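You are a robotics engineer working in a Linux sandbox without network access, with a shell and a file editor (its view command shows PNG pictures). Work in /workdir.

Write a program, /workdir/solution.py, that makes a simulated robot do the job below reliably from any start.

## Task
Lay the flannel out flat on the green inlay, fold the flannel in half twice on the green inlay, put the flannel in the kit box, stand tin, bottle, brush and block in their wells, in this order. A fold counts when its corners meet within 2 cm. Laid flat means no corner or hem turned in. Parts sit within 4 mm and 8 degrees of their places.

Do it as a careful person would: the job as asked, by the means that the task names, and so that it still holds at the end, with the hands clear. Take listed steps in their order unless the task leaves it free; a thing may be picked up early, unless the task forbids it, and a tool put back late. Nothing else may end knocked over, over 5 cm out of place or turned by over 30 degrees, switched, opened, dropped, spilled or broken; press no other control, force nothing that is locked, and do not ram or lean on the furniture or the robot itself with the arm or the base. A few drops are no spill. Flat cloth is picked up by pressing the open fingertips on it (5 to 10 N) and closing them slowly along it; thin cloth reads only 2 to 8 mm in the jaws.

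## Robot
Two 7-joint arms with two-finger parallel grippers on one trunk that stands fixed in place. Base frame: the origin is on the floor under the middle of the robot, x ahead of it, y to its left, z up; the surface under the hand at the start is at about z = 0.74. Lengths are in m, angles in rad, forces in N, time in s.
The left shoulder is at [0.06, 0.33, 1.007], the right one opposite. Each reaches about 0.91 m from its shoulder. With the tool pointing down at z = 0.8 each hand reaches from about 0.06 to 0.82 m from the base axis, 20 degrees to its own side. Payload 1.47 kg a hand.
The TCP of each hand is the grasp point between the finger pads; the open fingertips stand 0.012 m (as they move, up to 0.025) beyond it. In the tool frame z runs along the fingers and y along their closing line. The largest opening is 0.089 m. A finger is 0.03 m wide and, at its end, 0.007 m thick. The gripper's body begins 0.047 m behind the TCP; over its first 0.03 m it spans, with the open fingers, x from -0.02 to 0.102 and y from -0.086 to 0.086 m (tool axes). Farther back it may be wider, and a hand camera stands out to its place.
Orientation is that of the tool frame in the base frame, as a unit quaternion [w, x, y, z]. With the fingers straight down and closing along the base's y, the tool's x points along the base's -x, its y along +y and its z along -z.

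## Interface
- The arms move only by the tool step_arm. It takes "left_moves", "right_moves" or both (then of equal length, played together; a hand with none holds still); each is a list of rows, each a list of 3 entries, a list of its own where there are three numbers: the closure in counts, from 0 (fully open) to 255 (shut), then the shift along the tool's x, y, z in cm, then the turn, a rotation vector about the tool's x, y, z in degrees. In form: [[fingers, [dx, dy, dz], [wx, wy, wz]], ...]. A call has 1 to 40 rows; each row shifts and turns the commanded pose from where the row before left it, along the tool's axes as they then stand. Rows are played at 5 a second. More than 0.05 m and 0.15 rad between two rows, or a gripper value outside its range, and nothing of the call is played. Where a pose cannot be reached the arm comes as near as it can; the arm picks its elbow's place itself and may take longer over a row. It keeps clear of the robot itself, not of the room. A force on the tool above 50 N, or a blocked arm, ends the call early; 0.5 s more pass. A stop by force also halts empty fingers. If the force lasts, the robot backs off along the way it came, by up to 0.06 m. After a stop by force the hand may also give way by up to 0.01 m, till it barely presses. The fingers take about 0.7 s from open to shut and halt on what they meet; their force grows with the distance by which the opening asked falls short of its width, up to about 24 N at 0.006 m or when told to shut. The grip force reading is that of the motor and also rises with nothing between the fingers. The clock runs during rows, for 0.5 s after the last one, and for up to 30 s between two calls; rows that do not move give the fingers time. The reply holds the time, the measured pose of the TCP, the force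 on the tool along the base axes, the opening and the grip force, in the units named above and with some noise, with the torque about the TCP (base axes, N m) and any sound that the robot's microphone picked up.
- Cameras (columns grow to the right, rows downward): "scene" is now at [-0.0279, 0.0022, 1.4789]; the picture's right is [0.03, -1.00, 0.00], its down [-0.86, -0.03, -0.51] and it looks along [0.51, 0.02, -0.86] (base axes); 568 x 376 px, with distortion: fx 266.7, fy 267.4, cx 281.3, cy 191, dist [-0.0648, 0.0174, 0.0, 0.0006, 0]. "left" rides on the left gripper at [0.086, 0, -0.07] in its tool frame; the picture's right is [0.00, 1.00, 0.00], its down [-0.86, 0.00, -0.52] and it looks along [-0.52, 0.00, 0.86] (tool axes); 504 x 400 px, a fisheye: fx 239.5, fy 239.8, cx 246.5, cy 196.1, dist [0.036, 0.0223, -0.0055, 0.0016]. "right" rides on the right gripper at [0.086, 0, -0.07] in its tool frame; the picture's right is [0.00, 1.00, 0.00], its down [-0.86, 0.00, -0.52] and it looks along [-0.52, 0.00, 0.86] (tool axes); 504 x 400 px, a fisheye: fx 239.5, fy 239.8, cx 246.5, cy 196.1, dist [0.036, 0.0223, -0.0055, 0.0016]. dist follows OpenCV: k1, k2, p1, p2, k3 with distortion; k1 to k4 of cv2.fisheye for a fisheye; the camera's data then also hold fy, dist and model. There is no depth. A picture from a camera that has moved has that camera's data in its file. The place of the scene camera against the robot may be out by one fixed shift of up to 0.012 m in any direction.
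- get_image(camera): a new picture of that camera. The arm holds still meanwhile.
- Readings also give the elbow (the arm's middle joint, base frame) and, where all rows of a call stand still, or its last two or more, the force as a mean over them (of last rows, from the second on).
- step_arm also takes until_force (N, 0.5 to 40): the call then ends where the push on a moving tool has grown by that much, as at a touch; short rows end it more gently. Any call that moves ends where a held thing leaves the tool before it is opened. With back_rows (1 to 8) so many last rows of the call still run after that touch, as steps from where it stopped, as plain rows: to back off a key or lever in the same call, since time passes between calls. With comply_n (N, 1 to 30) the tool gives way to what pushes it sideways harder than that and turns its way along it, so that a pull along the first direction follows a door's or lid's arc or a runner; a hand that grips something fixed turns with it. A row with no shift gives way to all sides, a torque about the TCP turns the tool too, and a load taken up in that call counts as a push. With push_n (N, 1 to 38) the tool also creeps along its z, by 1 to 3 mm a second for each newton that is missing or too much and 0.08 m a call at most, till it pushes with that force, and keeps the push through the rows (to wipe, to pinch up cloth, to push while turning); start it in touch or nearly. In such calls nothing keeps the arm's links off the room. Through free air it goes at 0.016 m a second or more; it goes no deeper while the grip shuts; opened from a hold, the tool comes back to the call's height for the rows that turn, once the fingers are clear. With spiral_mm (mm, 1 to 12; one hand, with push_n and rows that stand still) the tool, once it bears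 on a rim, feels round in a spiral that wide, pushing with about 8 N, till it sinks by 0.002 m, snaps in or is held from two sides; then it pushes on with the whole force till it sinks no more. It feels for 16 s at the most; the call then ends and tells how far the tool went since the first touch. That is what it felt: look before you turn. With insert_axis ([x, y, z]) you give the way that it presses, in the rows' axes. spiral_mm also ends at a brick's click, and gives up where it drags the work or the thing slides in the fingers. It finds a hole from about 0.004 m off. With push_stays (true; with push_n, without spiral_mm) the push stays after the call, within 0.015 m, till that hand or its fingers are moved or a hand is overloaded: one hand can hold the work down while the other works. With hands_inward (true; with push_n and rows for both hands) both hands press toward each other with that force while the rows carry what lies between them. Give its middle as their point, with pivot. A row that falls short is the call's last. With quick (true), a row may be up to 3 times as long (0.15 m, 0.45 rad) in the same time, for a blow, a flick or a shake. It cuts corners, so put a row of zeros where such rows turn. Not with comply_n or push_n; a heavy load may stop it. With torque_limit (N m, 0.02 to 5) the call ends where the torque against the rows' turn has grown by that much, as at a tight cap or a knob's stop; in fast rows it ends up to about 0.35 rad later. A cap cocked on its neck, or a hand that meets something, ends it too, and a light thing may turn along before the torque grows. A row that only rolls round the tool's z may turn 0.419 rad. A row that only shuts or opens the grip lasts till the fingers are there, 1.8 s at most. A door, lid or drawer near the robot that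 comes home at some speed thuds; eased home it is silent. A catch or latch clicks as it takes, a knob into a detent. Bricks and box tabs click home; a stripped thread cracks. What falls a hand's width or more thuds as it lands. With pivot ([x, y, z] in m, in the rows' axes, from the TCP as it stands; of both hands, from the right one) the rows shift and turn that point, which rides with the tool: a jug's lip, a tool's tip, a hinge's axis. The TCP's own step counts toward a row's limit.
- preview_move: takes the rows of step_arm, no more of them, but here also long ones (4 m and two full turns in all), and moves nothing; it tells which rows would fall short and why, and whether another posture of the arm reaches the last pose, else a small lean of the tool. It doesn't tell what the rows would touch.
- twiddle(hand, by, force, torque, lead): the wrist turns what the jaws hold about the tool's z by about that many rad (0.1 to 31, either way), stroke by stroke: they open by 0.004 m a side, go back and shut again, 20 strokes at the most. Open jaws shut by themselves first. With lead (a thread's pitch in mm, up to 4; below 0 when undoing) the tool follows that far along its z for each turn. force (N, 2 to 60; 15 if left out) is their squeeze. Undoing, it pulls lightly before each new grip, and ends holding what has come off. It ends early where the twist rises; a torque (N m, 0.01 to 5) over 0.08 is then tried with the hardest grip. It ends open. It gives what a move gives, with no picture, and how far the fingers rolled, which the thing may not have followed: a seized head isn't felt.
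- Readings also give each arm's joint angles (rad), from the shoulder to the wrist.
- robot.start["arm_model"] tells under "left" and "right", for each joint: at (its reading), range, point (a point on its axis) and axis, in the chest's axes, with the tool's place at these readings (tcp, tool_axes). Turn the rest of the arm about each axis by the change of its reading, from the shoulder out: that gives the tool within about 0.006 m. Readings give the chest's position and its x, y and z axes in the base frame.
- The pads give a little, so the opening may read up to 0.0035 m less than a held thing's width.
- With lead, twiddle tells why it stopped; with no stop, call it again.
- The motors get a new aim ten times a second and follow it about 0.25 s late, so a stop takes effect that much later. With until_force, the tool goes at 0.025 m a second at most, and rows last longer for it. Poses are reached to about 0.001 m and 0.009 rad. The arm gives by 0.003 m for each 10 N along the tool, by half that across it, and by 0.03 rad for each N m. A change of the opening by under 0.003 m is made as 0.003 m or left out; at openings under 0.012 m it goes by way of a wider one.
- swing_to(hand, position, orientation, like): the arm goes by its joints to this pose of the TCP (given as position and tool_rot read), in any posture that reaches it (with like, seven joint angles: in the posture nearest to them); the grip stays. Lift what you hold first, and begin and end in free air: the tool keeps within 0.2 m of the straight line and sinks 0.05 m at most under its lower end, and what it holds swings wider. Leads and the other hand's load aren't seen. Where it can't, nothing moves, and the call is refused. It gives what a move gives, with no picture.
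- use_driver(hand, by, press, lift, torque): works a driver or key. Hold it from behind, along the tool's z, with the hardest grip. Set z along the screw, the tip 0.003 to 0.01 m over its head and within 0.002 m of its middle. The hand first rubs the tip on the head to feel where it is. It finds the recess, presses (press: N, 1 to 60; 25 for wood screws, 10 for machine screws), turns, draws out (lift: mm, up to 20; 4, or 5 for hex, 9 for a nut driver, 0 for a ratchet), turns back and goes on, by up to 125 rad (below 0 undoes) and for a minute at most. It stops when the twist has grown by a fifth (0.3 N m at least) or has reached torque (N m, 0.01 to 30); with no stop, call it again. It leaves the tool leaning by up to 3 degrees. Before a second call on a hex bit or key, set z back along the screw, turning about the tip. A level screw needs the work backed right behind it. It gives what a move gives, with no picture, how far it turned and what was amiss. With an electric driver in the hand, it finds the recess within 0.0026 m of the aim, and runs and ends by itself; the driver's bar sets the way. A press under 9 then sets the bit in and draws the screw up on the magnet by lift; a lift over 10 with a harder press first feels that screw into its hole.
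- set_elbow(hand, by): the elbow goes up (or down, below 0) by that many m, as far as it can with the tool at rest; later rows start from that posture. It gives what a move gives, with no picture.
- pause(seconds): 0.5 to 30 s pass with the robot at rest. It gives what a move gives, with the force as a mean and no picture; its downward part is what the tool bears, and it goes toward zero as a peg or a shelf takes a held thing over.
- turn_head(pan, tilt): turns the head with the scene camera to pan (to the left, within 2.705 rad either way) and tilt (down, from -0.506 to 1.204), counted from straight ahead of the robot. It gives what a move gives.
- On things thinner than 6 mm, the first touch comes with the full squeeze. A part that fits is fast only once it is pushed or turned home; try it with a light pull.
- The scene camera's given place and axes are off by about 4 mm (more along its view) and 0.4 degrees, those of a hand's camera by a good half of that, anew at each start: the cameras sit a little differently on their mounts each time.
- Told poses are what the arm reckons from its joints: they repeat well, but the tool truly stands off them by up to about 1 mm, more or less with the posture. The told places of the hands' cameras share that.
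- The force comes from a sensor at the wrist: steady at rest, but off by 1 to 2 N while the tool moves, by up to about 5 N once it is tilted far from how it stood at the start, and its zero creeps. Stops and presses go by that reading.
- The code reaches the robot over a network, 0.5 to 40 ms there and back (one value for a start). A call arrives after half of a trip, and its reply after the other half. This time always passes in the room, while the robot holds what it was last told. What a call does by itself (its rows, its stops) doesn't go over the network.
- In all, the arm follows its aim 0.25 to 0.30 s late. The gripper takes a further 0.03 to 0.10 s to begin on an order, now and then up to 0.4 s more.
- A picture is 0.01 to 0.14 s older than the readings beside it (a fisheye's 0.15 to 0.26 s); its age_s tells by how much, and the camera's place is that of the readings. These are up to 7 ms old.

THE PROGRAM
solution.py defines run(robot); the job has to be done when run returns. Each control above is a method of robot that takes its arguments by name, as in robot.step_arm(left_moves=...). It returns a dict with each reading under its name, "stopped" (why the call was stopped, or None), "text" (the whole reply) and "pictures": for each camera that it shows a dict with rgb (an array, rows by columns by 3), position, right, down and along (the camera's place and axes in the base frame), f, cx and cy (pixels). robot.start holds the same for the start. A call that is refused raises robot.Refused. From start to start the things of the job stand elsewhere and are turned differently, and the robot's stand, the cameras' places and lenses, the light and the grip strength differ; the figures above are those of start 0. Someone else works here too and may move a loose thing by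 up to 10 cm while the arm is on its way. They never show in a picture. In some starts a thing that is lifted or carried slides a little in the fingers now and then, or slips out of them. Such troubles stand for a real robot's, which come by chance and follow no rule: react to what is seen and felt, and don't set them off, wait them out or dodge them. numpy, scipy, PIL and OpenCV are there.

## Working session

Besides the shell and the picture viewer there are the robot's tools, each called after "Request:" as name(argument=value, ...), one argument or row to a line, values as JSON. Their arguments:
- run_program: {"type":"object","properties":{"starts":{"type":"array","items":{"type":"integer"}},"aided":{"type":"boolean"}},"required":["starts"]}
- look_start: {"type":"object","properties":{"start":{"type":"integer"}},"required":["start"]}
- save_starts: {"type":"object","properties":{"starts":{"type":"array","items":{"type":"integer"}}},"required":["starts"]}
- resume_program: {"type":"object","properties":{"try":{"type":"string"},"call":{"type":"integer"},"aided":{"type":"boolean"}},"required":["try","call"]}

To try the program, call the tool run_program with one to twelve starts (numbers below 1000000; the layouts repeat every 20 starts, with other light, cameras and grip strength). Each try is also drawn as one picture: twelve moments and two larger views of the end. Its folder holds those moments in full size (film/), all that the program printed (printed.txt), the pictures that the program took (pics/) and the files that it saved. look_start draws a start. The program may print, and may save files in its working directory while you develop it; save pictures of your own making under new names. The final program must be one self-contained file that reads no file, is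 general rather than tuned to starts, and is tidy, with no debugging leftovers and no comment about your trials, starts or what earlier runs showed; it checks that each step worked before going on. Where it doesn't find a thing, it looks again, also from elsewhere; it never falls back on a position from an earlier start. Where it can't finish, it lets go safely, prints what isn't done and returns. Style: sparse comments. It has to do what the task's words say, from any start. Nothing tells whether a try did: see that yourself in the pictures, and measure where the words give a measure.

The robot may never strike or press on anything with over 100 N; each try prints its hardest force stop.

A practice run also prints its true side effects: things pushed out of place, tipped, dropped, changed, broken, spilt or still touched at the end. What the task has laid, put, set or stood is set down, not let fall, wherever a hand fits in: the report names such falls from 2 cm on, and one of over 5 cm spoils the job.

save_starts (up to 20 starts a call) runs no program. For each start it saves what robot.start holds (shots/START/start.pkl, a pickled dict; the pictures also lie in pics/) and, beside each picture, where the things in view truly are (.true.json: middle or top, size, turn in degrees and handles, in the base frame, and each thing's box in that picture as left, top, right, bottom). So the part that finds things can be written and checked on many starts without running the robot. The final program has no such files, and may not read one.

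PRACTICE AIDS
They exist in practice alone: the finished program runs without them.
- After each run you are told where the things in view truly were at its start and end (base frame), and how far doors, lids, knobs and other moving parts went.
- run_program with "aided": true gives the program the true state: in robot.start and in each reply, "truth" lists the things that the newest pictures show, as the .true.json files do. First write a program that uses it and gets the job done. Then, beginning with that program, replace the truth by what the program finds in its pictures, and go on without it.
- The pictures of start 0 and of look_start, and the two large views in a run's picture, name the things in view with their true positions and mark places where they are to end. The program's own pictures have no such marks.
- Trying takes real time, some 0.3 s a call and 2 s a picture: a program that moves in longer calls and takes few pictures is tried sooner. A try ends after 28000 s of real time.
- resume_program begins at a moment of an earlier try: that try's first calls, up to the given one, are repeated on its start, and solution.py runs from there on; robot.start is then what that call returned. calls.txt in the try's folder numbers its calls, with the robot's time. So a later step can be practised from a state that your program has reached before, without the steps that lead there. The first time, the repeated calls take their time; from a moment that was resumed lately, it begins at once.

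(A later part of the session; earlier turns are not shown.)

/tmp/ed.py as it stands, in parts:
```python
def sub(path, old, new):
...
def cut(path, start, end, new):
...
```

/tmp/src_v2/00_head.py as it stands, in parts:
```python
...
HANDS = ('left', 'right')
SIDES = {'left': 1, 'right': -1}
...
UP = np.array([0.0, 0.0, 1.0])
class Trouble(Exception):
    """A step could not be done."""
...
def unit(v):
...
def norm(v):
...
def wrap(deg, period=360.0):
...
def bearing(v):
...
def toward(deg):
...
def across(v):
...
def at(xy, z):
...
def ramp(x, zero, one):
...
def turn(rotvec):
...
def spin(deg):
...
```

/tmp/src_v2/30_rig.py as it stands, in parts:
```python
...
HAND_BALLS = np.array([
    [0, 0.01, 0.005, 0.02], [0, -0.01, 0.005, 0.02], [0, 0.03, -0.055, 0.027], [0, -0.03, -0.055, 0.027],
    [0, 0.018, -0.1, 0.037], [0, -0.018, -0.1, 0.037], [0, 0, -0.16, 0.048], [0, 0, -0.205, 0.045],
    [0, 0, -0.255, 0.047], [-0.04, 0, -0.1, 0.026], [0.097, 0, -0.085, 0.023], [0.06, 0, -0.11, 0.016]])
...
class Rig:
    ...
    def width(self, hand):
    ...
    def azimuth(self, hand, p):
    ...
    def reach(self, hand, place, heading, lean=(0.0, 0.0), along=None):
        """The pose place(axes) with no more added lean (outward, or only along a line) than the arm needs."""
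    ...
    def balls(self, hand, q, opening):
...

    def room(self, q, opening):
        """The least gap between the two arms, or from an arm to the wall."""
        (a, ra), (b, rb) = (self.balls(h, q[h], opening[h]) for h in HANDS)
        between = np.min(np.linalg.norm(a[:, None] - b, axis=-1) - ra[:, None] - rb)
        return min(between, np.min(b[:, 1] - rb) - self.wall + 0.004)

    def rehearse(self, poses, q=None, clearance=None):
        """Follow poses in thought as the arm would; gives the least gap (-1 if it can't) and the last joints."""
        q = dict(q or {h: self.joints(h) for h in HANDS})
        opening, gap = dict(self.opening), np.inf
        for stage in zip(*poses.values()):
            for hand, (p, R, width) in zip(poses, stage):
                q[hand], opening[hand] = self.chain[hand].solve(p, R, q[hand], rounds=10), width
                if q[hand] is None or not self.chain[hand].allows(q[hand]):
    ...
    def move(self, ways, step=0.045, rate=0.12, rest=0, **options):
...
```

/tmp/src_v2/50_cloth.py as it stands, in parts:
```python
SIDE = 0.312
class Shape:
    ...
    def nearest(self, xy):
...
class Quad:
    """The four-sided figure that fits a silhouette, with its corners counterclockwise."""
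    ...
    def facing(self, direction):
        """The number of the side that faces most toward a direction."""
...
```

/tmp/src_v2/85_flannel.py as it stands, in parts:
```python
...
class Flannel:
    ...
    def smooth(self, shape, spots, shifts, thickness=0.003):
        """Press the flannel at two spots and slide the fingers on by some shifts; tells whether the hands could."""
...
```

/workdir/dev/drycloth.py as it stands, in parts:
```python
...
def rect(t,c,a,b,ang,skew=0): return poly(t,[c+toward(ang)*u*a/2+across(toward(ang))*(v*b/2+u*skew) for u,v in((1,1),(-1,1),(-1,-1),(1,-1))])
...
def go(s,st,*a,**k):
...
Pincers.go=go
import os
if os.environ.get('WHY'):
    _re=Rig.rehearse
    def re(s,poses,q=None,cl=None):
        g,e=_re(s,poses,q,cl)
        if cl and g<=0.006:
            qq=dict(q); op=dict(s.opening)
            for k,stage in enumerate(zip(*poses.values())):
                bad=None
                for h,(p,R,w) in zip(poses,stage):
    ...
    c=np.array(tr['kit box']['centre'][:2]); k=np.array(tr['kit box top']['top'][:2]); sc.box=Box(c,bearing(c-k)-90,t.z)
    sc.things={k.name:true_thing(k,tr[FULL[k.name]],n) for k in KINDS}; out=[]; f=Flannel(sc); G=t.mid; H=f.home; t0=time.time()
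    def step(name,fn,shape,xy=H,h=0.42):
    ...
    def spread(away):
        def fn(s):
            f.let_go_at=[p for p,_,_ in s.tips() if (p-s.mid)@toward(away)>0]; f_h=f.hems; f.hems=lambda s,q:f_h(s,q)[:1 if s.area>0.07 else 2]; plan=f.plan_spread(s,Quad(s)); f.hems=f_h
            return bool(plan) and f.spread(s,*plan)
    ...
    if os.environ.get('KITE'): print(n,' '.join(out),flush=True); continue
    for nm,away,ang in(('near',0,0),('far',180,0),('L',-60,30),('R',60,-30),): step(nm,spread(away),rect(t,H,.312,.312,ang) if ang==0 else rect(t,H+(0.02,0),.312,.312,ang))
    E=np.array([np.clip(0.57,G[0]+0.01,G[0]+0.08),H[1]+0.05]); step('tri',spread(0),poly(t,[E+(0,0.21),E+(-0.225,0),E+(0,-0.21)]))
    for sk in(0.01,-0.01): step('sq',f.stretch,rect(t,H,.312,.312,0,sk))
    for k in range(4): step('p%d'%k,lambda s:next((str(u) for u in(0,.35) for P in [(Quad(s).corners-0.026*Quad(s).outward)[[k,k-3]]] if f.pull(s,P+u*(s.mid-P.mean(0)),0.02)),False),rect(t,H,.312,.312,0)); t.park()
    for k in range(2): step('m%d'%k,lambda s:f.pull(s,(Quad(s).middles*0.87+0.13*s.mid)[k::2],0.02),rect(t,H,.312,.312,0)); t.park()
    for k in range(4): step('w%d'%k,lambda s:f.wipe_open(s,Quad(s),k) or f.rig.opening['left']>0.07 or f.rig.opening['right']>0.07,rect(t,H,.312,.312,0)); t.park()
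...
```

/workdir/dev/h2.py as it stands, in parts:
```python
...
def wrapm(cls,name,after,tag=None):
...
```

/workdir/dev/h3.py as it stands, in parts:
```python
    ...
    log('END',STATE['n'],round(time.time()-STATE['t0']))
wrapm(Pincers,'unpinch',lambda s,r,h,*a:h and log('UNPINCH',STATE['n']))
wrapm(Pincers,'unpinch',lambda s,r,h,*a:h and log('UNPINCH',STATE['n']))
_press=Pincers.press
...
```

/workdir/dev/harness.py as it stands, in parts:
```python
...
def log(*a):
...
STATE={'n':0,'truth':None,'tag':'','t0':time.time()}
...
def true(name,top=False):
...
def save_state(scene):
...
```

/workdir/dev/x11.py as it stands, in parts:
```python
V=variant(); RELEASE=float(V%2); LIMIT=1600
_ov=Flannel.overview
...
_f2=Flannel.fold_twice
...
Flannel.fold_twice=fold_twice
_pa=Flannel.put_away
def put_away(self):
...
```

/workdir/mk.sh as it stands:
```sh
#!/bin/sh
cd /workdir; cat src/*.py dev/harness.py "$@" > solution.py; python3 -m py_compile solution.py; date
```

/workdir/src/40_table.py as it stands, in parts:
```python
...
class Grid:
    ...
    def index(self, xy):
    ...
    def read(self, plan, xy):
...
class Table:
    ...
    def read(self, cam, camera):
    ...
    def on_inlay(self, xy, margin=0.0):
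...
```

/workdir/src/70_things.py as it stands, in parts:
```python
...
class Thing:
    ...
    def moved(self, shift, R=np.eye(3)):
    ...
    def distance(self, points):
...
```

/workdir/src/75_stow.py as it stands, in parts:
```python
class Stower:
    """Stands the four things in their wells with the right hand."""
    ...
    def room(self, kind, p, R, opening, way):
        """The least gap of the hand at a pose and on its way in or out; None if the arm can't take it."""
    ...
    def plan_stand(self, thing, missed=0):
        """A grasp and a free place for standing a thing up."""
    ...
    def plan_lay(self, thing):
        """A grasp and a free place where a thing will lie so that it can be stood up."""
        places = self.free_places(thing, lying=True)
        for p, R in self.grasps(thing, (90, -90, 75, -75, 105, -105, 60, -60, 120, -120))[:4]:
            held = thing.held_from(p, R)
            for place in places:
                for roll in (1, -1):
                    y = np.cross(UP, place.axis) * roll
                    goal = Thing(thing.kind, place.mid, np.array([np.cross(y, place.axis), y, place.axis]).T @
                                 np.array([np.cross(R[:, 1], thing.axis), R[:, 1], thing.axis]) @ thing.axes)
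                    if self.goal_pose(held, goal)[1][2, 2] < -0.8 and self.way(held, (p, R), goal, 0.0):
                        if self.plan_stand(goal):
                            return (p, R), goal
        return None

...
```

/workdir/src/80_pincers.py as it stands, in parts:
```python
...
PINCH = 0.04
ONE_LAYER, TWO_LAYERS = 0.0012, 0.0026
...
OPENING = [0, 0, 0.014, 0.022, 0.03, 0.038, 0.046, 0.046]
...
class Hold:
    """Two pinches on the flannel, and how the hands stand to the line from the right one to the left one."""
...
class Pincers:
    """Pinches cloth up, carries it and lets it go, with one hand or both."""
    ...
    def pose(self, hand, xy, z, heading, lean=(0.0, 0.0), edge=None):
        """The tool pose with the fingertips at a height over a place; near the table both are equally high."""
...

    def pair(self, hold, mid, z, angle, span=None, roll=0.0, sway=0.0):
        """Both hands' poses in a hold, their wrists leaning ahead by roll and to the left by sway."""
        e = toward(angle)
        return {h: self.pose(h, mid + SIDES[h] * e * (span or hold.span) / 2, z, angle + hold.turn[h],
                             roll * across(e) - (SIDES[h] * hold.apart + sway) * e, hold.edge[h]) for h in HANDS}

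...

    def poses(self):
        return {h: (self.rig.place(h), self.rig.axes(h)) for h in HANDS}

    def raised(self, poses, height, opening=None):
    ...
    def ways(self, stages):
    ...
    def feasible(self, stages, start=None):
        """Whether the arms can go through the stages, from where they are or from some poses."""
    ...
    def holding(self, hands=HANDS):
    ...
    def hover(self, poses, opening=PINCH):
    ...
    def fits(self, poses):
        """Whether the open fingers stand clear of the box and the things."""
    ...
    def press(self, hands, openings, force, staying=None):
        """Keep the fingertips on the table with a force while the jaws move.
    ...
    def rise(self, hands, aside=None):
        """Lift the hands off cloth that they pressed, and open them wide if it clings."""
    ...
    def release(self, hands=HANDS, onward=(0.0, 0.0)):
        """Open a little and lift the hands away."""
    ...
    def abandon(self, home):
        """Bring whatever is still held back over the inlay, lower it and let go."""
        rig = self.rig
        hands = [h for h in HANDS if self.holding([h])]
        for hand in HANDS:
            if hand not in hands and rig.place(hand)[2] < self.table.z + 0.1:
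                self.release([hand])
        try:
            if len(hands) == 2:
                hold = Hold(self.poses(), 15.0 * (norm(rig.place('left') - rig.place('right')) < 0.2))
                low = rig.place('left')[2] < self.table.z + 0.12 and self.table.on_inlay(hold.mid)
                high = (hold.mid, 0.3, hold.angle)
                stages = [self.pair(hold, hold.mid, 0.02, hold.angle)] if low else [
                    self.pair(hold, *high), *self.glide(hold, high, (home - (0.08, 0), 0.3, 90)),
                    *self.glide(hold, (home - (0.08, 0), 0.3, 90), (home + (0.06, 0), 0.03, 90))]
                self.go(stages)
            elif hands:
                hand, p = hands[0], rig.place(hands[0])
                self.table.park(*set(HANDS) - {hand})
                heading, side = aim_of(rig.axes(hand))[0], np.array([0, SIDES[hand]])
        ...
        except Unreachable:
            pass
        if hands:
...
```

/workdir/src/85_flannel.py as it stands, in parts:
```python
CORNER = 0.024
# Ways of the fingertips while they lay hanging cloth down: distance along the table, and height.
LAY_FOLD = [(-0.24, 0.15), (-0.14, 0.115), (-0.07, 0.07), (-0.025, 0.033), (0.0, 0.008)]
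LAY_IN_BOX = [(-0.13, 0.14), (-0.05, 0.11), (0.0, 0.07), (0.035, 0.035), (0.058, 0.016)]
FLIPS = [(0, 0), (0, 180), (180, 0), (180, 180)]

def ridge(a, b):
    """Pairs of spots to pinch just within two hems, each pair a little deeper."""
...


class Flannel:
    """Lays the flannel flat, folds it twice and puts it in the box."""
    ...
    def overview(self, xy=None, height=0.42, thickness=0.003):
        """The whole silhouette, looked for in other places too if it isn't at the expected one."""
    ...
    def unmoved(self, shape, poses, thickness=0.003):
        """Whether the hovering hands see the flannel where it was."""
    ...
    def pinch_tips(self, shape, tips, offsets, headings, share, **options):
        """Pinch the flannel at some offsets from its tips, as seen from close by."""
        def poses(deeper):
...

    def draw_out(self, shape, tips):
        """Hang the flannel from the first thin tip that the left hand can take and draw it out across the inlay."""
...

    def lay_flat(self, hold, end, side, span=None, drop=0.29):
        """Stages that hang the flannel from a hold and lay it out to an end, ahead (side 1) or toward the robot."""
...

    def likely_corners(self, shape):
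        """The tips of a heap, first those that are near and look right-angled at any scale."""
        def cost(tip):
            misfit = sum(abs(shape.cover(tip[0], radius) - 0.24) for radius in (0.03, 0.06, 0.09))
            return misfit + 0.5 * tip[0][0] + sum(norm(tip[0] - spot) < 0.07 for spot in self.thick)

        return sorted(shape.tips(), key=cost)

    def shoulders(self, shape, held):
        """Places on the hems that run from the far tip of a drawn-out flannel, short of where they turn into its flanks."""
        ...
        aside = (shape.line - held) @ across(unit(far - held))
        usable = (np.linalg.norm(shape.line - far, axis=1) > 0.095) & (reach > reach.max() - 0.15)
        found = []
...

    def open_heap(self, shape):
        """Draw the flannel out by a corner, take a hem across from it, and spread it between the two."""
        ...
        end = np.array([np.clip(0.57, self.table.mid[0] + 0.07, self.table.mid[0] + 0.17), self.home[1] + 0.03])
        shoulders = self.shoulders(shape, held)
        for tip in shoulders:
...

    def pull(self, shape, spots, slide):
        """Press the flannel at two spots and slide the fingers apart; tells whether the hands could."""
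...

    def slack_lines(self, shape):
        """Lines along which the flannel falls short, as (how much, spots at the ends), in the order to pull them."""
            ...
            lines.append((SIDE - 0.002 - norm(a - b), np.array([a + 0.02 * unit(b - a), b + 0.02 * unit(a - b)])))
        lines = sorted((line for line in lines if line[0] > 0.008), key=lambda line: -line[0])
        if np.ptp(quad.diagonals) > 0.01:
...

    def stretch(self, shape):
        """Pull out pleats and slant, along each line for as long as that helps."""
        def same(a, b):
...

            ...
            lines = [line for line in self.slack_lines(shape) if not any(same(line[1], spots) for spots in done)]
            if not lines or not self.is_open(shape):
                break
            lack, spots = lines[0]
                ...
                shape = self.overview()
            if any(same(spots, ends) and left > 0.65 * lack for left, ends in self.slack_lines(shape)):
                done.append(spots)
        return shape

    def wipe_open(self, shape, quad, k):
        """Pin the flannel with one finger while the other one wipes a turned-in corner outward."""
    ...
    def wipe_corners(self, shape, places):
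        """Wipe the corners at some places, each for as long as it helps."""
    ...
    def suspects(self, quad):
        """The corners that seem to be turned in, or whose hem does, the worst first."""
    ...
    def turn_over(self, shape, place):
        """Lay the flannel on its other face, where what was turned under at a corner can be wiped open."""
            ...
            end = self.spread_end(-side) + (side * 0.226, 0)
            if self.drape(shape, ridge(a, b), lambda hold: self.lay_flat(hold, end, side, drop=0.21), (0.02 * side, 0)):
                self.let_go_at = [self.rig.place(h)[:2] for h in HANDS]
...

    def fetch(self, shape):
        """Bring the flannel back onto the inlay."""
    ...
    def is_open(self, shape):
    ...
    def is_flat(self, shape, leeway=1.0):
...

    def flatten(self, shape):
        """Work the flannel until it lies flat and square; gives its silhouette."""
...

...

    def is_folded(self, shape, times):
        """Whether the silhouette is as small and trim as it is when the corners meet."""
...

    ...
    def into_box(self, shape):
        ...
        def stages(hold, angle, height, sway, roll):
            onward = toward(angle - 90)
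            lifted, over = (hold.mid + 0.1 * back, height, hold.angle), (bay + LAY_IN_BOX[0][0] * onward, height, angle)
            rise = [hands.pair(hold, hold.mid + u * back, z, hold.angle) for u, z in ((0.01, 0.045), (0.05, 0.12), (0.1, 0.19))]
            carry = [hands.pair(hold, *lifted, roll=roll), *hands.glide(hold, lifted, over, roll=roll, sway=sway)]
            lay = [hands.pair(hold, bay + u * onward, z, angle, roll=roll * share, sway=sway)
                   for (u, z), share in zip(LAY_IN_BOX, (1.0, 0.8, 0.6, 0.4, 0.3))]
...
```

```bash
cd /workdir; rm -rf /tmp/src_v3; cp -r src /tmp/src_v3; cat /tmp/ed.py; python - <<'E'
exec(open('/tmp/ed.py').read())
# --- items
sub('75_stow.py','''                        if self.plan_stand(goal):
''','''                        if all(self.plan_stand(goal.moved(0, spin(slip))) for slip in (-12, 12)):
''')
# --- rig: own base
sub('30_rig.py','''    def room(self, q, opening):
        """The least gap between the two arms, or from an arm to the wall."""
        (a, ra), (b, rb) = (self.balls(h, q[h], opening[h]) for h in HANDS)
        between = np.min(np.linalg.norm(a[:, None] - b, axis=-1) - ra[:, None] - rb)
        return min(between, np.min(b[:, 1] - rb) - self.wall + 0.004)
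''','''    def room(self, q, opening):
        """The least gap between the two arms, from a hand to its own arm's column, or from an arm to the wall."""
        def gap(a, ra, b, rb):
            return np.min(np.linalg.norm(a[:, None] - b, axis=-1) - ra[:, None] - rb)

        arms = [self.balls(h, q[h], opening[h]) for h in HANDS]
        gaps = [gap(*arms[0], *arms[1]), np.min(arms[1][0][:, 1] - arms[1][1]) - self.wall + 0.004]
        for hand, (points, radii) in zip(HANDS, arms):
            shoulder, n = self.chain[hand].point[0], len(HAND_BALLS)
            column = np.array([shoulder - 0.2 * UP, shoulder - 0.11 * UP, shoulder, (shoulder + points[-1]) / 2])
            gaps.append(gap(points[:n], radii[:n], column, np.array([0.065, 0.07, 0.095, 0.07])))
        return min(gaps)
''')
# --- pincers
cut('80_pincers.py','    def pair(self','    def poses(self','''    def pair(self, hold, mid, z, angle, roll=0.0, sway=0.0):
        """Both hands' poses in a hold, their wrists leaning ahead by roll and to the left by sway."""
        e = toward(angle)
        return {h: self.pose(h, mid + SIDES[h] * e * hold.span / 2, z, angle + hold.turn[h],
                             roll * across(e) - (SIDES[h] * hold.apart + sway) * e, hold.edge[h]) for h in HANDS}

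    def glide(self, hold, start, end, sway=0.0):
        """Stages between two stations (middle, height, angle, roll) of a hold."""
        steps = end[0] - start[0], end[1] - start[1], wrap(end[2] - start[2]), end[3] - start[3]
        n = int(max(norm(steps[0]) / 0.1, abs(steps[1]) / 0.12, abs(steps[2]) / 11)) + 1
        return [self.pair(hold, *(old + u * step for old, step in zip(start, steps)), sway) for u in np.arange(1, n + 1) / n]

    def hoist(self, hold, path):
        """Stages that lift the cloth and take it to the first station of a path."""
        up = (hold.mid, 0.17, hold.angle, 0.0)
        return [self.pair(hold, hold.mid, 0.09, hold.angle), self.pair(hold, *up), *self.glide(hold, up, path[0])]

    def along(self, hold, path):
        return [self.pair(hold, *station) for station in path]

    def choose(self, paths, pinches=(None,), apart=0.0, widest=None):
        """The first path that the hands can follow from one of some pinches (None: the present one), and its number."""
        for path, (k, pinch) in itertools.product(paths, enumerate(pinches)):
            hold = Hold(pinch or self.poses(), apart)
            try:
                stages = self.hoist(hold, path) + self.along(hold, path)
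                if widest:
                    hold.span = widest
                    stages[-len(path):] = self.along(hold, path)
            except Unreachable:
                continue
            if self.feasible(stages, pinch):
                return path, k
        return None, None

''')
sub('80_pincers.py','''                high = (hold.mid, 0.3, hold.angle)
                stages = [self.pair(hold, hold.mid, 0.02, hold.angle)] if low else [
                    self.pair(hold, *high), *self.glide(hold, high, (home - (0.08, 0), 0.3, 90)),
                    *self.glide(hold, (home - (0.08, 0), 0.3, 90), (home + (0.06, 0), 0.03, 90))]
                self.go(stages)
''','''                high, over = (hold.mid, 0.3, hold.angle, 0), (home - (0.08, 0), 0.3, 90, 0)
                self.go([self.pair(hold, hold.mid, 0.02, hold.angle)] if low else [
                    self.pair(hold, *high), *self.glide(hold, high, over), *self.glide(hold, over, (home + (0.06, 0), 0.03, 90, 0))])
''')
F='85_flannel.py'
sub(F,'''CORNER = 0.024
''','''CORNER = 0.024
HOOK = 0.0115
EDGE = 0.02
''')
cut(F,'    def draw_out(self','    def likely_corners(self','''    def is_thin(self, hand):
        return self.rig.width(hand) < TWO_LAYERS

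    def draw_out(self, shape, tips):
        """Hang the flannel from the first thin tip that the left hand can take and draw it out across the inlay."""
        hands, way = self.hands, toward(58)
        start = self.home + (-0.12, -0.16)
        for (tip, inward, _), skew, flip in itertools.product(tips, (0, 20, -20), (0, 180)):
            heading = bearing(-inward) + flip + skew
            try:
                pinch = {'left': hands.pose('left', tip + 0.02 * inward, 0.004, heading)}
                stages = [hands.raised(pinch, 0.2)] + [
                    {'left': hands.pose('left', start + u * way, z, 58 + flip + skew)}
                    for u, z in ((0.0, 0.445), (0.13, 0.36), (0.39, 0.045), (0.45, 0.011))]
            except Unreachable:
                continue
            if abs(wrap(heading - self.rig.azimuth('left', tip))) < 160 and hands.feasible(stages, pinch):
                taken = self.is_thin if len(self.thick) < 2 else None
                if not self.pinch_tips(shape, {'left': tip}, {'left': 0.0}, {'left': heading}, 0.62, taken=taken):
                    self.thick.append(tip)
                    return False
                self.thick = []
                return hands.go(stages, 0.04)
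        return False

    def over_edge(self, end, drop, width):
        """Paths that let hanging cloth down before the table and draw it over the edge, which unrolls its corners."""
        edge, paths = self.table.low[0] - EDGE, []
        for shift in (0.0, -0.04, -0.08, 0.04):
            def place(x):
                return np.array([x, end[1] + shift * np.clip((end[0] - x) / (end[0] - edge), 0, 1)])

            flank = np.array([at(place(x) - (0, width / 2), self.table.z + 0.01) for x in np.linspace(edge, end[0], 20)])
            if shift > 0 or self.scene.distance(flank).min() > 0.015:
                stations = [(edge - 0.04, drop + 0.06, 1), (edge - 0.04, drop - 0.05, 1), (edge + 0.35 * drop, 0.55 * drop, 0.7),
                            (min(edge + drop, end[0] - 0.06), 0.25 * drop, 0.3), (end[0] - 0.028, 0.028, 0), (end[0], 0.006, 0)]
                paths += [[(place(x), z, 90, roll * share) for x, z, share in stations] for roll in (10, 28)]
        return paths

    def paths(self, end, side, drop=0.29, width=SIDE):
        """Paths that lay hanging cloth out to an end, ahead (side 1) or toward the robot, the best first."""
        shoulder = self.rig.chain['right'].point[0]
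        farthest = shoulder[0] + np.sqrt(0.79 ** 2 - (end[1] - 0.13 - shoulder[1]) ** 2)
        run = np.array([np.clip(end[0] - side * (drop + 0.14), 0.24, farthest) - end[0], 0.0])
        way = [(1.0, drop + 0.075), (0.98, drop + 0.02), (0.55, drop - 0.055), (0.3, 0.42 * drop), (0.08, 0.022), (0.0, 0.005)]
        flat = [[(end + share * u * run, z, 90, 0.0) for u, z in way] for share in (1.0, 0.85)]
        return self.over_edge(end, drop, width) + flat if side > 0 else flat

    def hang_and_lay(self, paths, widest):
        """Lift what both hands hold, take up the slack between them and lay it out."""
        hands, rig = self.hands, self.rig
        hold = Hold(hands.poses())
        span = hold.span - 0.01
        widest = max(widest, hold.span)
        path = hands.choose(paths, widest=widest)[0]
        hold.span = span
        if path is None or not hands.go(hands.hoist(hold, path), 0.04, rest=2):
            return False
        before, hold.span = norm(rig.place('left') - rig.place('right')), widest
        rig.move(hands.ways(hands.along(hold, path[:1])), 0.02, until_force=2.0)
        hold.span = span + norm(rig.place('left') - rig.place('right')) - before - 0.002
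        if not hands.holding() or not hands.go(hands.along(hold, path)):
            return False
        self.let_go_at = [rig.place(h)[:2] for h in HANDS]
        return True

    def spread_end(self, side):
        middle = np.clip(0.46 + 0.08 * side, self.table.mid[0] - 0.055, self.table.mid[0] + 0.05)
        return np.array([middle + side * 0.113, self.home[1]])

    def spread(self, shape, tips, inward, headings, side):
        """Hang the flannel from the ends of a hem, lay it out and smooth those corners outward."""
        hands = self.hands
        taken = self.is_thin if shape.area < 0.55 * SIDE ** 2 else None
        if not self.pinch_tips(shape, tips, {h: CORNER * inward[h] for h in HANDS}, headings, 0.5, staying=inward, taken=taken):
            return False
        if not self.hang_and_lay(self.paths(self.spread_end(side), side), SIDE - 0.02):
            return False
        hands.press(HANDS, [0] + OPENING, 5, {h: 0.5 * unit((-side, -SIDES[h])) for h in HANDS})
        hands.rise(HANDS)
        return True

''')
sub(F,'''            return misfit + 0.5 * tip[0][0] + sum(norm(tip[0] - spot) < 0.07 for spot in self.thick)
''','''            held = any(norm(tip[0] - spot) < 0.12 for spot in self.let_go_at)
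            return misfit + 0.5 * tip[0][0] + 0.2 * held + sum(norm(tip[0] - spot) < 0.07 for spot in self.thick)
''')
cut(F,'        usable = (np.linalg.norm(shape.line - far','    def open_heap(','''        usable = (np.linalg.norm(shape.line - far, axis=1) > 0.11) & (reach > reach.max() - 0.15)
        found = []
        for side in (1, -1):
            score = np.where(usable & (side * aside > 0), side * aside + 0.45 * reach, 0)
            shoulder = shape.line[np.argmax(score)]
            if score.any():
                found.append((side * aside[np.argmax(score)], shape.nearest(shoulder + 0.008 * unit(far - shoulder))))
        return [place for _, place in sorted(found, key=lambda pair: -pair[0])]

''')
cut(F,'        shoulders = self.shoulders(shape, held)','    def pull(self','''        paths = self.paths(end, 1, 0.31, 0.37)
        for tip in self.shoulders(shape, held):
            heading = self.second_heading(tip, paths)
            if heading is not None and self.pinch_tips(shape, {'right': tip}, {'right': 0.0}, {'right': heading}, 0.55):
                if self.hang_and_lay(paths, 0.35):
                    hands.release(HANDS, (0.02, 0.0))
                    return True
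                break
        return False

    def second_heading(self, tip, paths):
        """How the right hand can pinch a tip, so that both hands can then lay the flannel out."""
        hands, options = self.hands, {}
        for heading in bearing(self.rig.place('left')[:2] - tip) + np.array([0, 180]):
            try:
                options[heading] = {'left': hands.poses()['left'], 'right': hands.pose('right', tip, 0.004, heading)}
            except Unreachable:
                pass
        path, k = hands.choose(paths, options.values(), widest=0.35)
        return path and list(options)[k]

    def hems(self, shape, quad):
        """Pairs of tips that look like the two ends of one hem, the likeliest first."""
        corners = [(shape.nearest(corner), unit(quad.mid - corner), 90 + 2500 * gap) for corner, gap in zip(quad.corners, quad.gaps)]
        tips = shape.tips(130) if shape.area < 0.75 * SIDE ** 2 else []
        tips += [corner for corner in corners if all(norm(corner[0] - tip[0]) > 0.03 for tip in tips)]
        found = []
        for a, b in itertools.combinations(tips, 2):
            length, bulge = norm(a[0] - b[0]), shape.bulge(a[0], b[0])
            held = sum(norm(end[0] - spot) < 0.07 for end in (a, b) for spot in self.let_go_at)
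            if 0.23 < length < 0.335 and bulge < 0.04 and (held < 2 or shape.area > 0.8 * SIDE ** 2):
                cost = 8 * abs(length - SIDE + 0.004) + 6 * bulge + (abs(a[2] - 92) + abs(b[2] - 92)) / 200 + 0.2 * held
                found.append((cost, a, b))
        return [(a, b) for _, a, b in sorted(found, key=lambda hem: hem[0])]

    def plan_spread(self, shape, hems, sides=(1, -1)):
        """The first hem that the hands can take and lay out to one of some sides, as the arguments of spread."""
        hands = self.hands
        for ends in hems:
            for a, b in sorted((ends, ends[::-1]), key=lambda pair: pair[1][0][1] - pair[0][0][1]):
                e = unit(a[0] - b[0])
                side = 1 if across(e) @ (shape.mid - a[0]) > 0 else -1
                if side not in sides or abs(wrap(bearing(e) - 90)) > 115:
                    continue
                tips, inward, options = {'left': a[0], 'right': b[0]}, {}, []
                for hand, (_, _, angle) in zip(HANDS, (a, b)):
                    slant = np.radians(np.clip(angle, 50, 90) / 2)
                    inward[hand] = side * across(e) * np.sin(slant) - SIDES[hand] * e * np.cos(slant)
                for skew, flips in itertools.product((0, 20, -20), FLIPS):
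                    headings = {h: bearing(-inward[h]) + flip + skew * (h == 'right') for h, flip in zip(HANDS, flips)}
                    try:
                        wide, shut = ({h: hands.pose(h, tips[h] + depth * inward[h], 0.004, headings[h]) for h in HANDS}
                                      for depth in (CORNER, CORNER + PINCH / 2))
                    except Unreachable:
                        continue
                    if max(abs(wrap(headings[h] - self.rig.azimuth(h, tips[h]))) for h in HANDS) < 160 and hands.fits(wide):
                        options.append((headings, shut))
                path, k = hands.choose(self.paths(self.spread_end(side), side), [shut for _, shut in options], widest=SIDE - 0.02)
                if path:
                    return tips, inward, options[k][0], side
        return None

''')
sub(F,'if line[0] > 0.008), key','if line[0] > 0.0095), key')
sub(F,'''            if any(same(spots, ends) and left > 0.65 * lack for left, ends in self.slack_lines(shape)):
                done.append(spots)
''','''            if any(same(spots, ends) and left > 0.65 * lack for left, ends in self.slack_lines(shape)):
                done.append(spots)
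                if lack > 0.025 or len(done) > 1:
                    break
''')
sub(F,'''            if not lines or not self.is_open(shape):
                break''','''            if not lines or not self.is_open(shape) or Quad(shape).blunt > HOOK + 0.002:
                break''')
sub(F,'''            if self.drape(shape, ridge(a, b), lambda hold: self.lay_flat(hold, end, side, drop=0.21), (0.02 * side, 0)):''','''            if self.drape(shape, ridge(a, b), self.paths(end, side, 0.21), (0.02 * side, 0)):''')
cut(F,'    def flatten(self','    def is_folded(self','''    def smooth(self, shape):
        """Wipe open what is turned in on top, and pull out the pleats."""
        if Quad(shape).blunt < HOOK:
            shape = self.stretch(shape)
        quad = Quad(shape)
        if shape.area > 0.82 * SIDE ** 2 and quad.blunt > 0.0085:
            shape = self.wipe_corners(shape, quad.corners[quad.gaps > max(0.0085, 0.6 * quad.blunt)])
            if Quad(shape).blunt < min(HOOK, quad.blunt - 0.003):
                shape = self.stretch(shape)
        return shape

    def flatten(self, shape):
        """Work the flannel until it lies flat and square; gives its silhouette."""
        spreads = remedies = 0
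        for _ in range(20):
            try:
                plan = None
                if self.is_open(shape):
                    shape = self.smooth(shape)
                    if self.is_open(shape) and self.is_flat(shape, 1 + 0.08 * remedies):
                        return shape
                    remedies += 1
                if self.is_open(shape) and shape.area > 0.82 * SIDE ** 2:
                    quad, spreads = Quad(shape), 0
                    sound = [(a, b) for a, b in self.hems(shape, quad) if max(a[2], b[2]) < 118 and norm(a[0] - b[0]) > 0.28]
                    plan = remedies % 2 and self.plan_spread(shape, sound, [1])
                    if not plan:
                        shape = self.turn_over(shape, (self.suspects(quad) or quad.corners)[0])
                if not plan and shape.area > (0.42, 0.6, 9)[spreads] * SIDE ** 2:
                    plan = self.plan_spread(shape, self.hems(shape, Quad(shape)))
                spreads = spreads + 1 if plan else 0
                if plan:
                    done = self.spread(shape, *plan)
                elif self.table.on_inlay(shape.mid, 0.04):
                    done = self.open_heap(shape)
                else:
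                    done = self.fetch(shape)
            except Unreachable:
                done = False
            if not done:
                self.hands.abandon(self.home)
            shape = self.overview()
        raise Trouble('the flannel does not lie flat')

    def drape(self, shape, spots, paths, onward, apart=0.0, taken=None):
        """Pinch a ridge up between two spots, lay the flannel along one of some paths, and let it go."""
        hands, e, options = self.hands, unit(np.subtract(*spots[0])), []
        for flips in [(0, 180)] if apart else FLIPS:
            try:
                options.append([{h: hands.pose(h, xy, 0.003, bearing(e) + flip, -SIDES[h] * apart * e)
                                 for h, xy, flip in zip(HANDS, ends, flips)} for ends in spots])
            except Unreachable:
                pass
        path, k = hands.choose(paths, [tries[0] for tries in options], apart)
        if path is None:
            return False
        if hands.hover(options[k][0]) and self.unmoved(shape, options[k][0]) and hands.pinch(options[k], 9, taken):
            hold, path = Hold(hands.poses(), apart), hands.choose(paths, apart=apart)[0]
            if path and hands.go(hands.hoist(hold, path), 0.03, rest=2) and hands.go(hands.along(hold, path), 0.028):
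                hands.release(HANDS, onward)
                return True
        hands.abandon(self.home)
        return False

    def fold_once(self, shape):
        quad = Quad(shape)
        k = quad.facing(toward(88))
        ends = quad.middles[[k, k - 2]] + 0.004 * across(unit(quad.middles[k] - quad.mid))
        mid, onward = self.home + (0.01, 0) + 0.06 * toward(-65), toward(-65)
        self.drape(shape, ridge(*ends), [fold_path(mid, 25, 15)], 0.02 * onward)
        return self.overview(mid - 0.06 * onward, 0.42, 0.005)

    def fold_twice(self, shape):
        quad = Quad(shape)
        k = min(np.argsort(quad.sides)[2:], key=lambda side: -quad.middles[side] @ toward(115))
        e = across(unit(quad.middles[k - 1] - quad.middles[k - 3]))
        e *= np.sign(e @ toward(115))
        hem = quad.middles[k] - 0.002 * across(e)
        spots = [(hem - inset * e, hem - 0.146 * e) for inset in (0.004, 0.002, 0.006, 0.0)]
        mid = self.home + (0.09, -0.05)

        def taken(hand):
            return hand == 'right' or 0.0023 < self.rig.width(hand) < 0.005

        self.drape(shape, spots, self.over_edge(mid, 0.15, 0.19) + [fold_path(mid, 90, 0)], (0, 0), 15.0, taken)
        return self.overview(mid - (0.055, 0), 0.26, 0.008)

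''')
sub(F,'''def ridge(a, b):''','''def fold_path(mid, angle, roll):
    """The path that lays two hanging halves down with their fold at a place."""
    return [(mid + u * toward(angle - 90), z, angle, roll * ramp(u, -0.14, 0.0)) for u, z in LAY_FOLD]


def ridge(a, b):''')
sub(F,'LAY_FOLD = [(-0.24, 0.15),','LAY_FOLD = [(-0.24, 0.175), (-0.24, 0.15),')
sub(F,'''            lifted, over = (hold.mid + 0.1 * back, height, hold.angle), (bay + LAY_IN_BOX[0][0] * onward, height, angle)
''','''            lifted = (hold.mid + 0.1 * back, height, hold.angle, roll)
            over = (bay + LAY_IN_BOX[0][0] * onward, height, angle, roll)
''')
sub(F,'''            carry = [hands.pair(hold, *lifted, roll=roll), *hands.glide(hold, lifted, over, roll=roll, sway=sway)]
            lay = [hands.pair(hold, bay + u * onward, z, angle, roll=roll * share, sway=sway)''','''            carry = [hands.pair(hold, *lifted), *hands.glide(hold, lifted, over, sway)]
            lay = [hands.pair(hold, bay + u * onward, z, angle, roll * share, sway)''')
E
python - <<'E'
s=open('/workdir/dev/drycloth.py').read()
s=s.replace("f_h=f.hems; f.hems=lambda s,q:f_h(s,q)[:1 if s.area>0.07 else 2]; plan=f.plan_spread(s,Quad(s)); f.hems=f_h","plan=f.plan_spread(s,f.hems(s,Quad(s))[:1 if s.area>0.07 else 2],SD[0])")
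s=s.replace("for nm,away,ang in(('near',0,0),('far',180,0),('L',-60,30),('R',60,-30),): step(nm,spread(away),rect(t,H,.312,.312,ang) if ang==0 else rect(t,H+(0.02,0),.312,.312,ang))",
"""for nm,away,ang in(('near',0,0),('far',180,0),('L',-60,30),('R',60,-30),): step(nm,spread(away),rect(t,H,.312,.312,ang) if ang==0 else rect(t,H+(0.02,0),.312,.312,ang))
    SD[0]=[1]
    for nm,away in(('Rhem',90),('Lhem',-90)): step(nm,spread(away),rect(t,H+(0.01,0),.312,.312,5))
    SD[0]=(1,-1)
    if os.environ.get('SPR'): c=H+(0.01,0); step('f2',f.fold_twice,rect(t,c,.312,.158,25),c); print(n,np.round(G,2),' '.join(out),'short',r.short,'gap %.3f'%r.worst,'%.0fs'%(time.time()-t0),flush=True); continue""")
s=s.replace("import os\n","""import os
SD=[(1,-1)]
_ch=Pincers.choose
def ch(s,paths,pinches=(None,),*a,**k):
    p,i=_ch(s,paths,pinches,*a,**k)
    if list(pinches)==[None] and p: out.append('[%s]'%('E%d,%d'%(p[0][3],100*(p[0][0][1]-p[-1][0][1])) if p[0][3] else 'flat'))
    return p,i
Pincers.choose=ch
""")
s=s.replace("out=[]; f=Flannel(sc)","out=[]; f=Flannel(sc); f.is_thin=lambda h:True")
open('/workdir/dev/drycloth.py','w').write(s)
E
nproc; (for g in "0 1 2" "3 4 5" "6 7 8" "9 10 11" "12 13 14" "15 16" "17 18 19"; do SPR=1 python dev/drycloth.py $g > /tmp/dry_${g// /_}.txt 2>&1 & done; wait); cat /tmp/dry_*.txt | sort -n | sed -E 's/\([0-9]+,[0-9]+s\)//g'
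```

```text
def sub(path, old, new):
    path='/workdir/src/'+path
    s=open(path).read(); assert s.count(old)==1,(path,old[:60],s.count(old)); open(path,'w').write(s.replace(old,new))
def cut(path, start, end, new):
    path='/workdir/src/'+path
    s=open(path).read(); a=s.index(start); b=s.index(end,a) if end else len(s); open(path,'w').write(s[:a]+new+s[b:])
2
  DRY short right [0.712 0.03  0.874] 94.0 [ 0.24  1.23  0.69  0.53 -0.36  1.34 -1.11]
0 [0.47 0.1 ] [E10,0] heap [flat] kite1 [E10,0] heap [flat] kite1 [flat] near [E10,0] far [flat] L [flat] R [E10,0] Rhem [E10,0] Lhem [E10,0] f2 short 0 gap 0.001 66s
1 [0.48 0.16] [E10,0] heap [flat] kite1 [E10,0] heap [flat] kite1 [flat] near [E10,0] far [flat] L [flat] R [E10,0] Rhem Lhem FALSE [E10,0] f2 short 0 gap 0.007 91s
2 [0.52 0.05] [E10,0] heap [flat] kite1 [E10,0] heap [flat] kite1 [flat] near [E10,0] far [flat] L [flat] R [E10,0] Rhem [E10,0] Lhem [E10,0] f2 short 0 gap 0.019 59s
3 [0.47 0.15] [E28,0] heap [flat] kite1 [E28,0] heap [flat] kite1 [flat] near [E10,0] far [flat] L [flat] R [E10,0] Rhem [E10,0] Lhem [E10,0] f2 short 0 gap 0.002 117s
4 [0.48 0.09] [E10,0] heap [flat] kite1 [E10,0] heap [flat] kite1 [flat] near [E10,0] far [flat] L [flat] R [E10,0] Rhem [E10,0] Lhem [E10,0] f2 short 0 gap 0.003 103s
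5 [0.58 0.05] [E10,0] heap [flat] kite1 [E10,0] heap [flat] kite1 [flat] near [E10,0] far [flat] L [flat] R [E10,0] Rhem [E10,0] Lhem [E10,0] f2 short 0 gap 0.022 33s
6 [0.62 0.21] [E10,0] heap [flat] kite1 [E10,0] heap [flat] kite1 [flat] near [E10,0] far [flat] L [flat] R Rhem FALSE Lhem FALSE [E10,0] f2 short 1 gap 0.009 97s
7 [0.47 0.16] [E10,0] heap [flat] kite1 [E10,0] heap [flat] kite1 [flat] near [E28,0] far [flat] L [flat] R [E28,0] Rhem Lhem FALSE [E10,0] f2 short 0 gap 0.000 91s
8 [0.53 0.2 ] [E10,0] heap [flat] kite1 [E10,0] heap [flat] kite1 [flat] near [E10,0] far [flat] L [flat] R [E10,0] Rhem Lhem FALSE [E10,0] f2 short 0 gap 0.010 52s
9 [0.51 0.2 ] [E10,0] heap [flat] kite1 [E10,0] heap [flat] kite1 [flat] near [E10,0] far [flat] L [flat] R [E10,0] Rhem Lhem FALSE [E10,0] f2 short 0 gap 0.009 60s
10 [0.53 0.15] [E10,0] heap [flat] kite1 [E10,0] heap [flat] kite1 [flat] near [E10,0] far [flat] L [flat] R [E10,0] Rhem Lhem FALSE [E10,0] f2 short 0 gap 0.009 75s
11 [0.46 0.14] [E10,4] heap [flat] kite1 [E10,4] heap [flat] kite1 [flat] near [E28,-4] far [flat] L [flat] R [E28,-4] Rhem [E28,0] Lhem [E10,0] f2 short 0 gap 0.002 109s
12 [0.47 0.15] [E10,0] heap [flat] kite1 [E10,0] heap [flat] kite1 [flat] near [E10,0] far [flat] L [flat] R [E10,0] Rhem Lhem FALSE [E10,0] f2 short 0 gap 0.001 85s
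13 [0.48 0.21] [E10,0] heap [flat] kite1 [E10,0] heap [flat] kite1 [flat] near [E28,0] far [flat] L [flat] R [E28,0] Rhem Lhem FALSE [E10,0] f2 short 0 gap 0.005 97s
14 [0.53 0.19] [E10,0] heap [flat] kite1 [E10,0] heap [flat] kite1 [flat] near [E10,0] far [flat] L [flat] R [E10,0] Rhem Lhem FALSE [E10,0] f2 short 0 gap 0.005 53s
15 [0.52 0.09] [E10,0] heap [flat] kite1 [E10,0] heap [flat] kite1 [flat] near [E10,0] far [flat] L [flat] R [E10,0] Rhem [E10,0] Lhem [E10,0] f2 short 0 gap 0.017 80s
16 [0.57 0.15] [E10,0] heap [flat] kite1 [E10,0] heap [flat] kite1 [flat] near [E10,0] far [flat] L [flat] R [E10,0] Rhem [E10,0] Lhem [E10,0] f2 short 0 gap 0.014 92s
17 [0.47 0.15] [E10,0] heap [flat] kite1 [E10,0] heap [flat] kite1 [flat] near [E28,0] far [flat] L [flat] R [E28,0] Rhem Lhem FALSE [E10,0] f2 short 0 gap 0.000 92s
18 [0.47 0.14] [E10,-8] heap [flat] kite1 [E28,-4] heap [flat] kite1 [flat] near [E28,0] far [flat] L [flat] R [E28,0] Rhem [E10,0] Lhem [E10,0] f2 short 0 gap 0.000 111s
19 [0.51 0.15] [E10,0] heap [flat] kite1 [E10,0] heap [flat] kite1 [flat] near [E10,0] far [flat] L [flat] R [E10,0] Rhem Lhem FALSE [E10,0] f2 short 0 gap 0.012 45s
```

```bash
cd /workdir
python - <<'E'
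s=open('/workdir/dev/x11.py').read()
s=s.replace("wrapm(Pincers,'unpinch',lambda s,r,h,*a:h and log('UNPINCH',STATE['n']))\n","",1)
s=s.replace("RELEASE=float(V%2); LIMIT=1600","LIMIT=1450")
s=s[:s.index("_pa=Flannel.put_away")]+'''
wrapm(Pincers,'choose',lambda s,p,paths,pinches=(None,),*a:list(pinches)==[None] and log('NOTE',p[0] and ('E%d,%d'%(p[0][0][3],100*(p[0][0][0][1]-p[0][-1][0][1])) if p[0][0][3] else 'flat')))
def spread_mm():
    f=true('flannel')
    if not f: return ''
    C=np.array(f['own_corners']); return 'xy %.0f 3d %.0f'%tuple(1e3*max(norm((a-b)[:k]) for a in C for b in C) for k in(2,3)),np.round(1e3*(C-C.mean(0)*(1,1,0)-(0,0,.74))).astype(int).tolist()
def fold_twice(self,shape):
    shape=_f2(self,shape); log('NOTE fold2',*spread_mm()); return shape
Flannel.fold_twice=fold_twice
wrapm(Flannel,'is_in_box',lambda s,r,sh:log('NOTE box',*spread_mm()))
_pa=Flannel.put_away
def put_away(self):
    log('variant',V); save_state(self.scene)
    try: _pa(self)
    except Trouble as e: log('NOTE trouble',repr(e))
Flannel.put_away=put_away
Stower.stow_all=lambda s:None
let_go_and_park=lambda t:None
'''
open('/workdir/dev/x12.py','w').write(s)
E
rm -rf state/v*; ./mk.sh dev/h2.py dev/h3.py dev/x12.py; python -c "import solution"
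```

```text
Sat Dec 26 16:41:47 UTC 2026
```

```bash
cd /workdir; rm -rf state/v* log.txt; ls state
```

```text
(no output)
```

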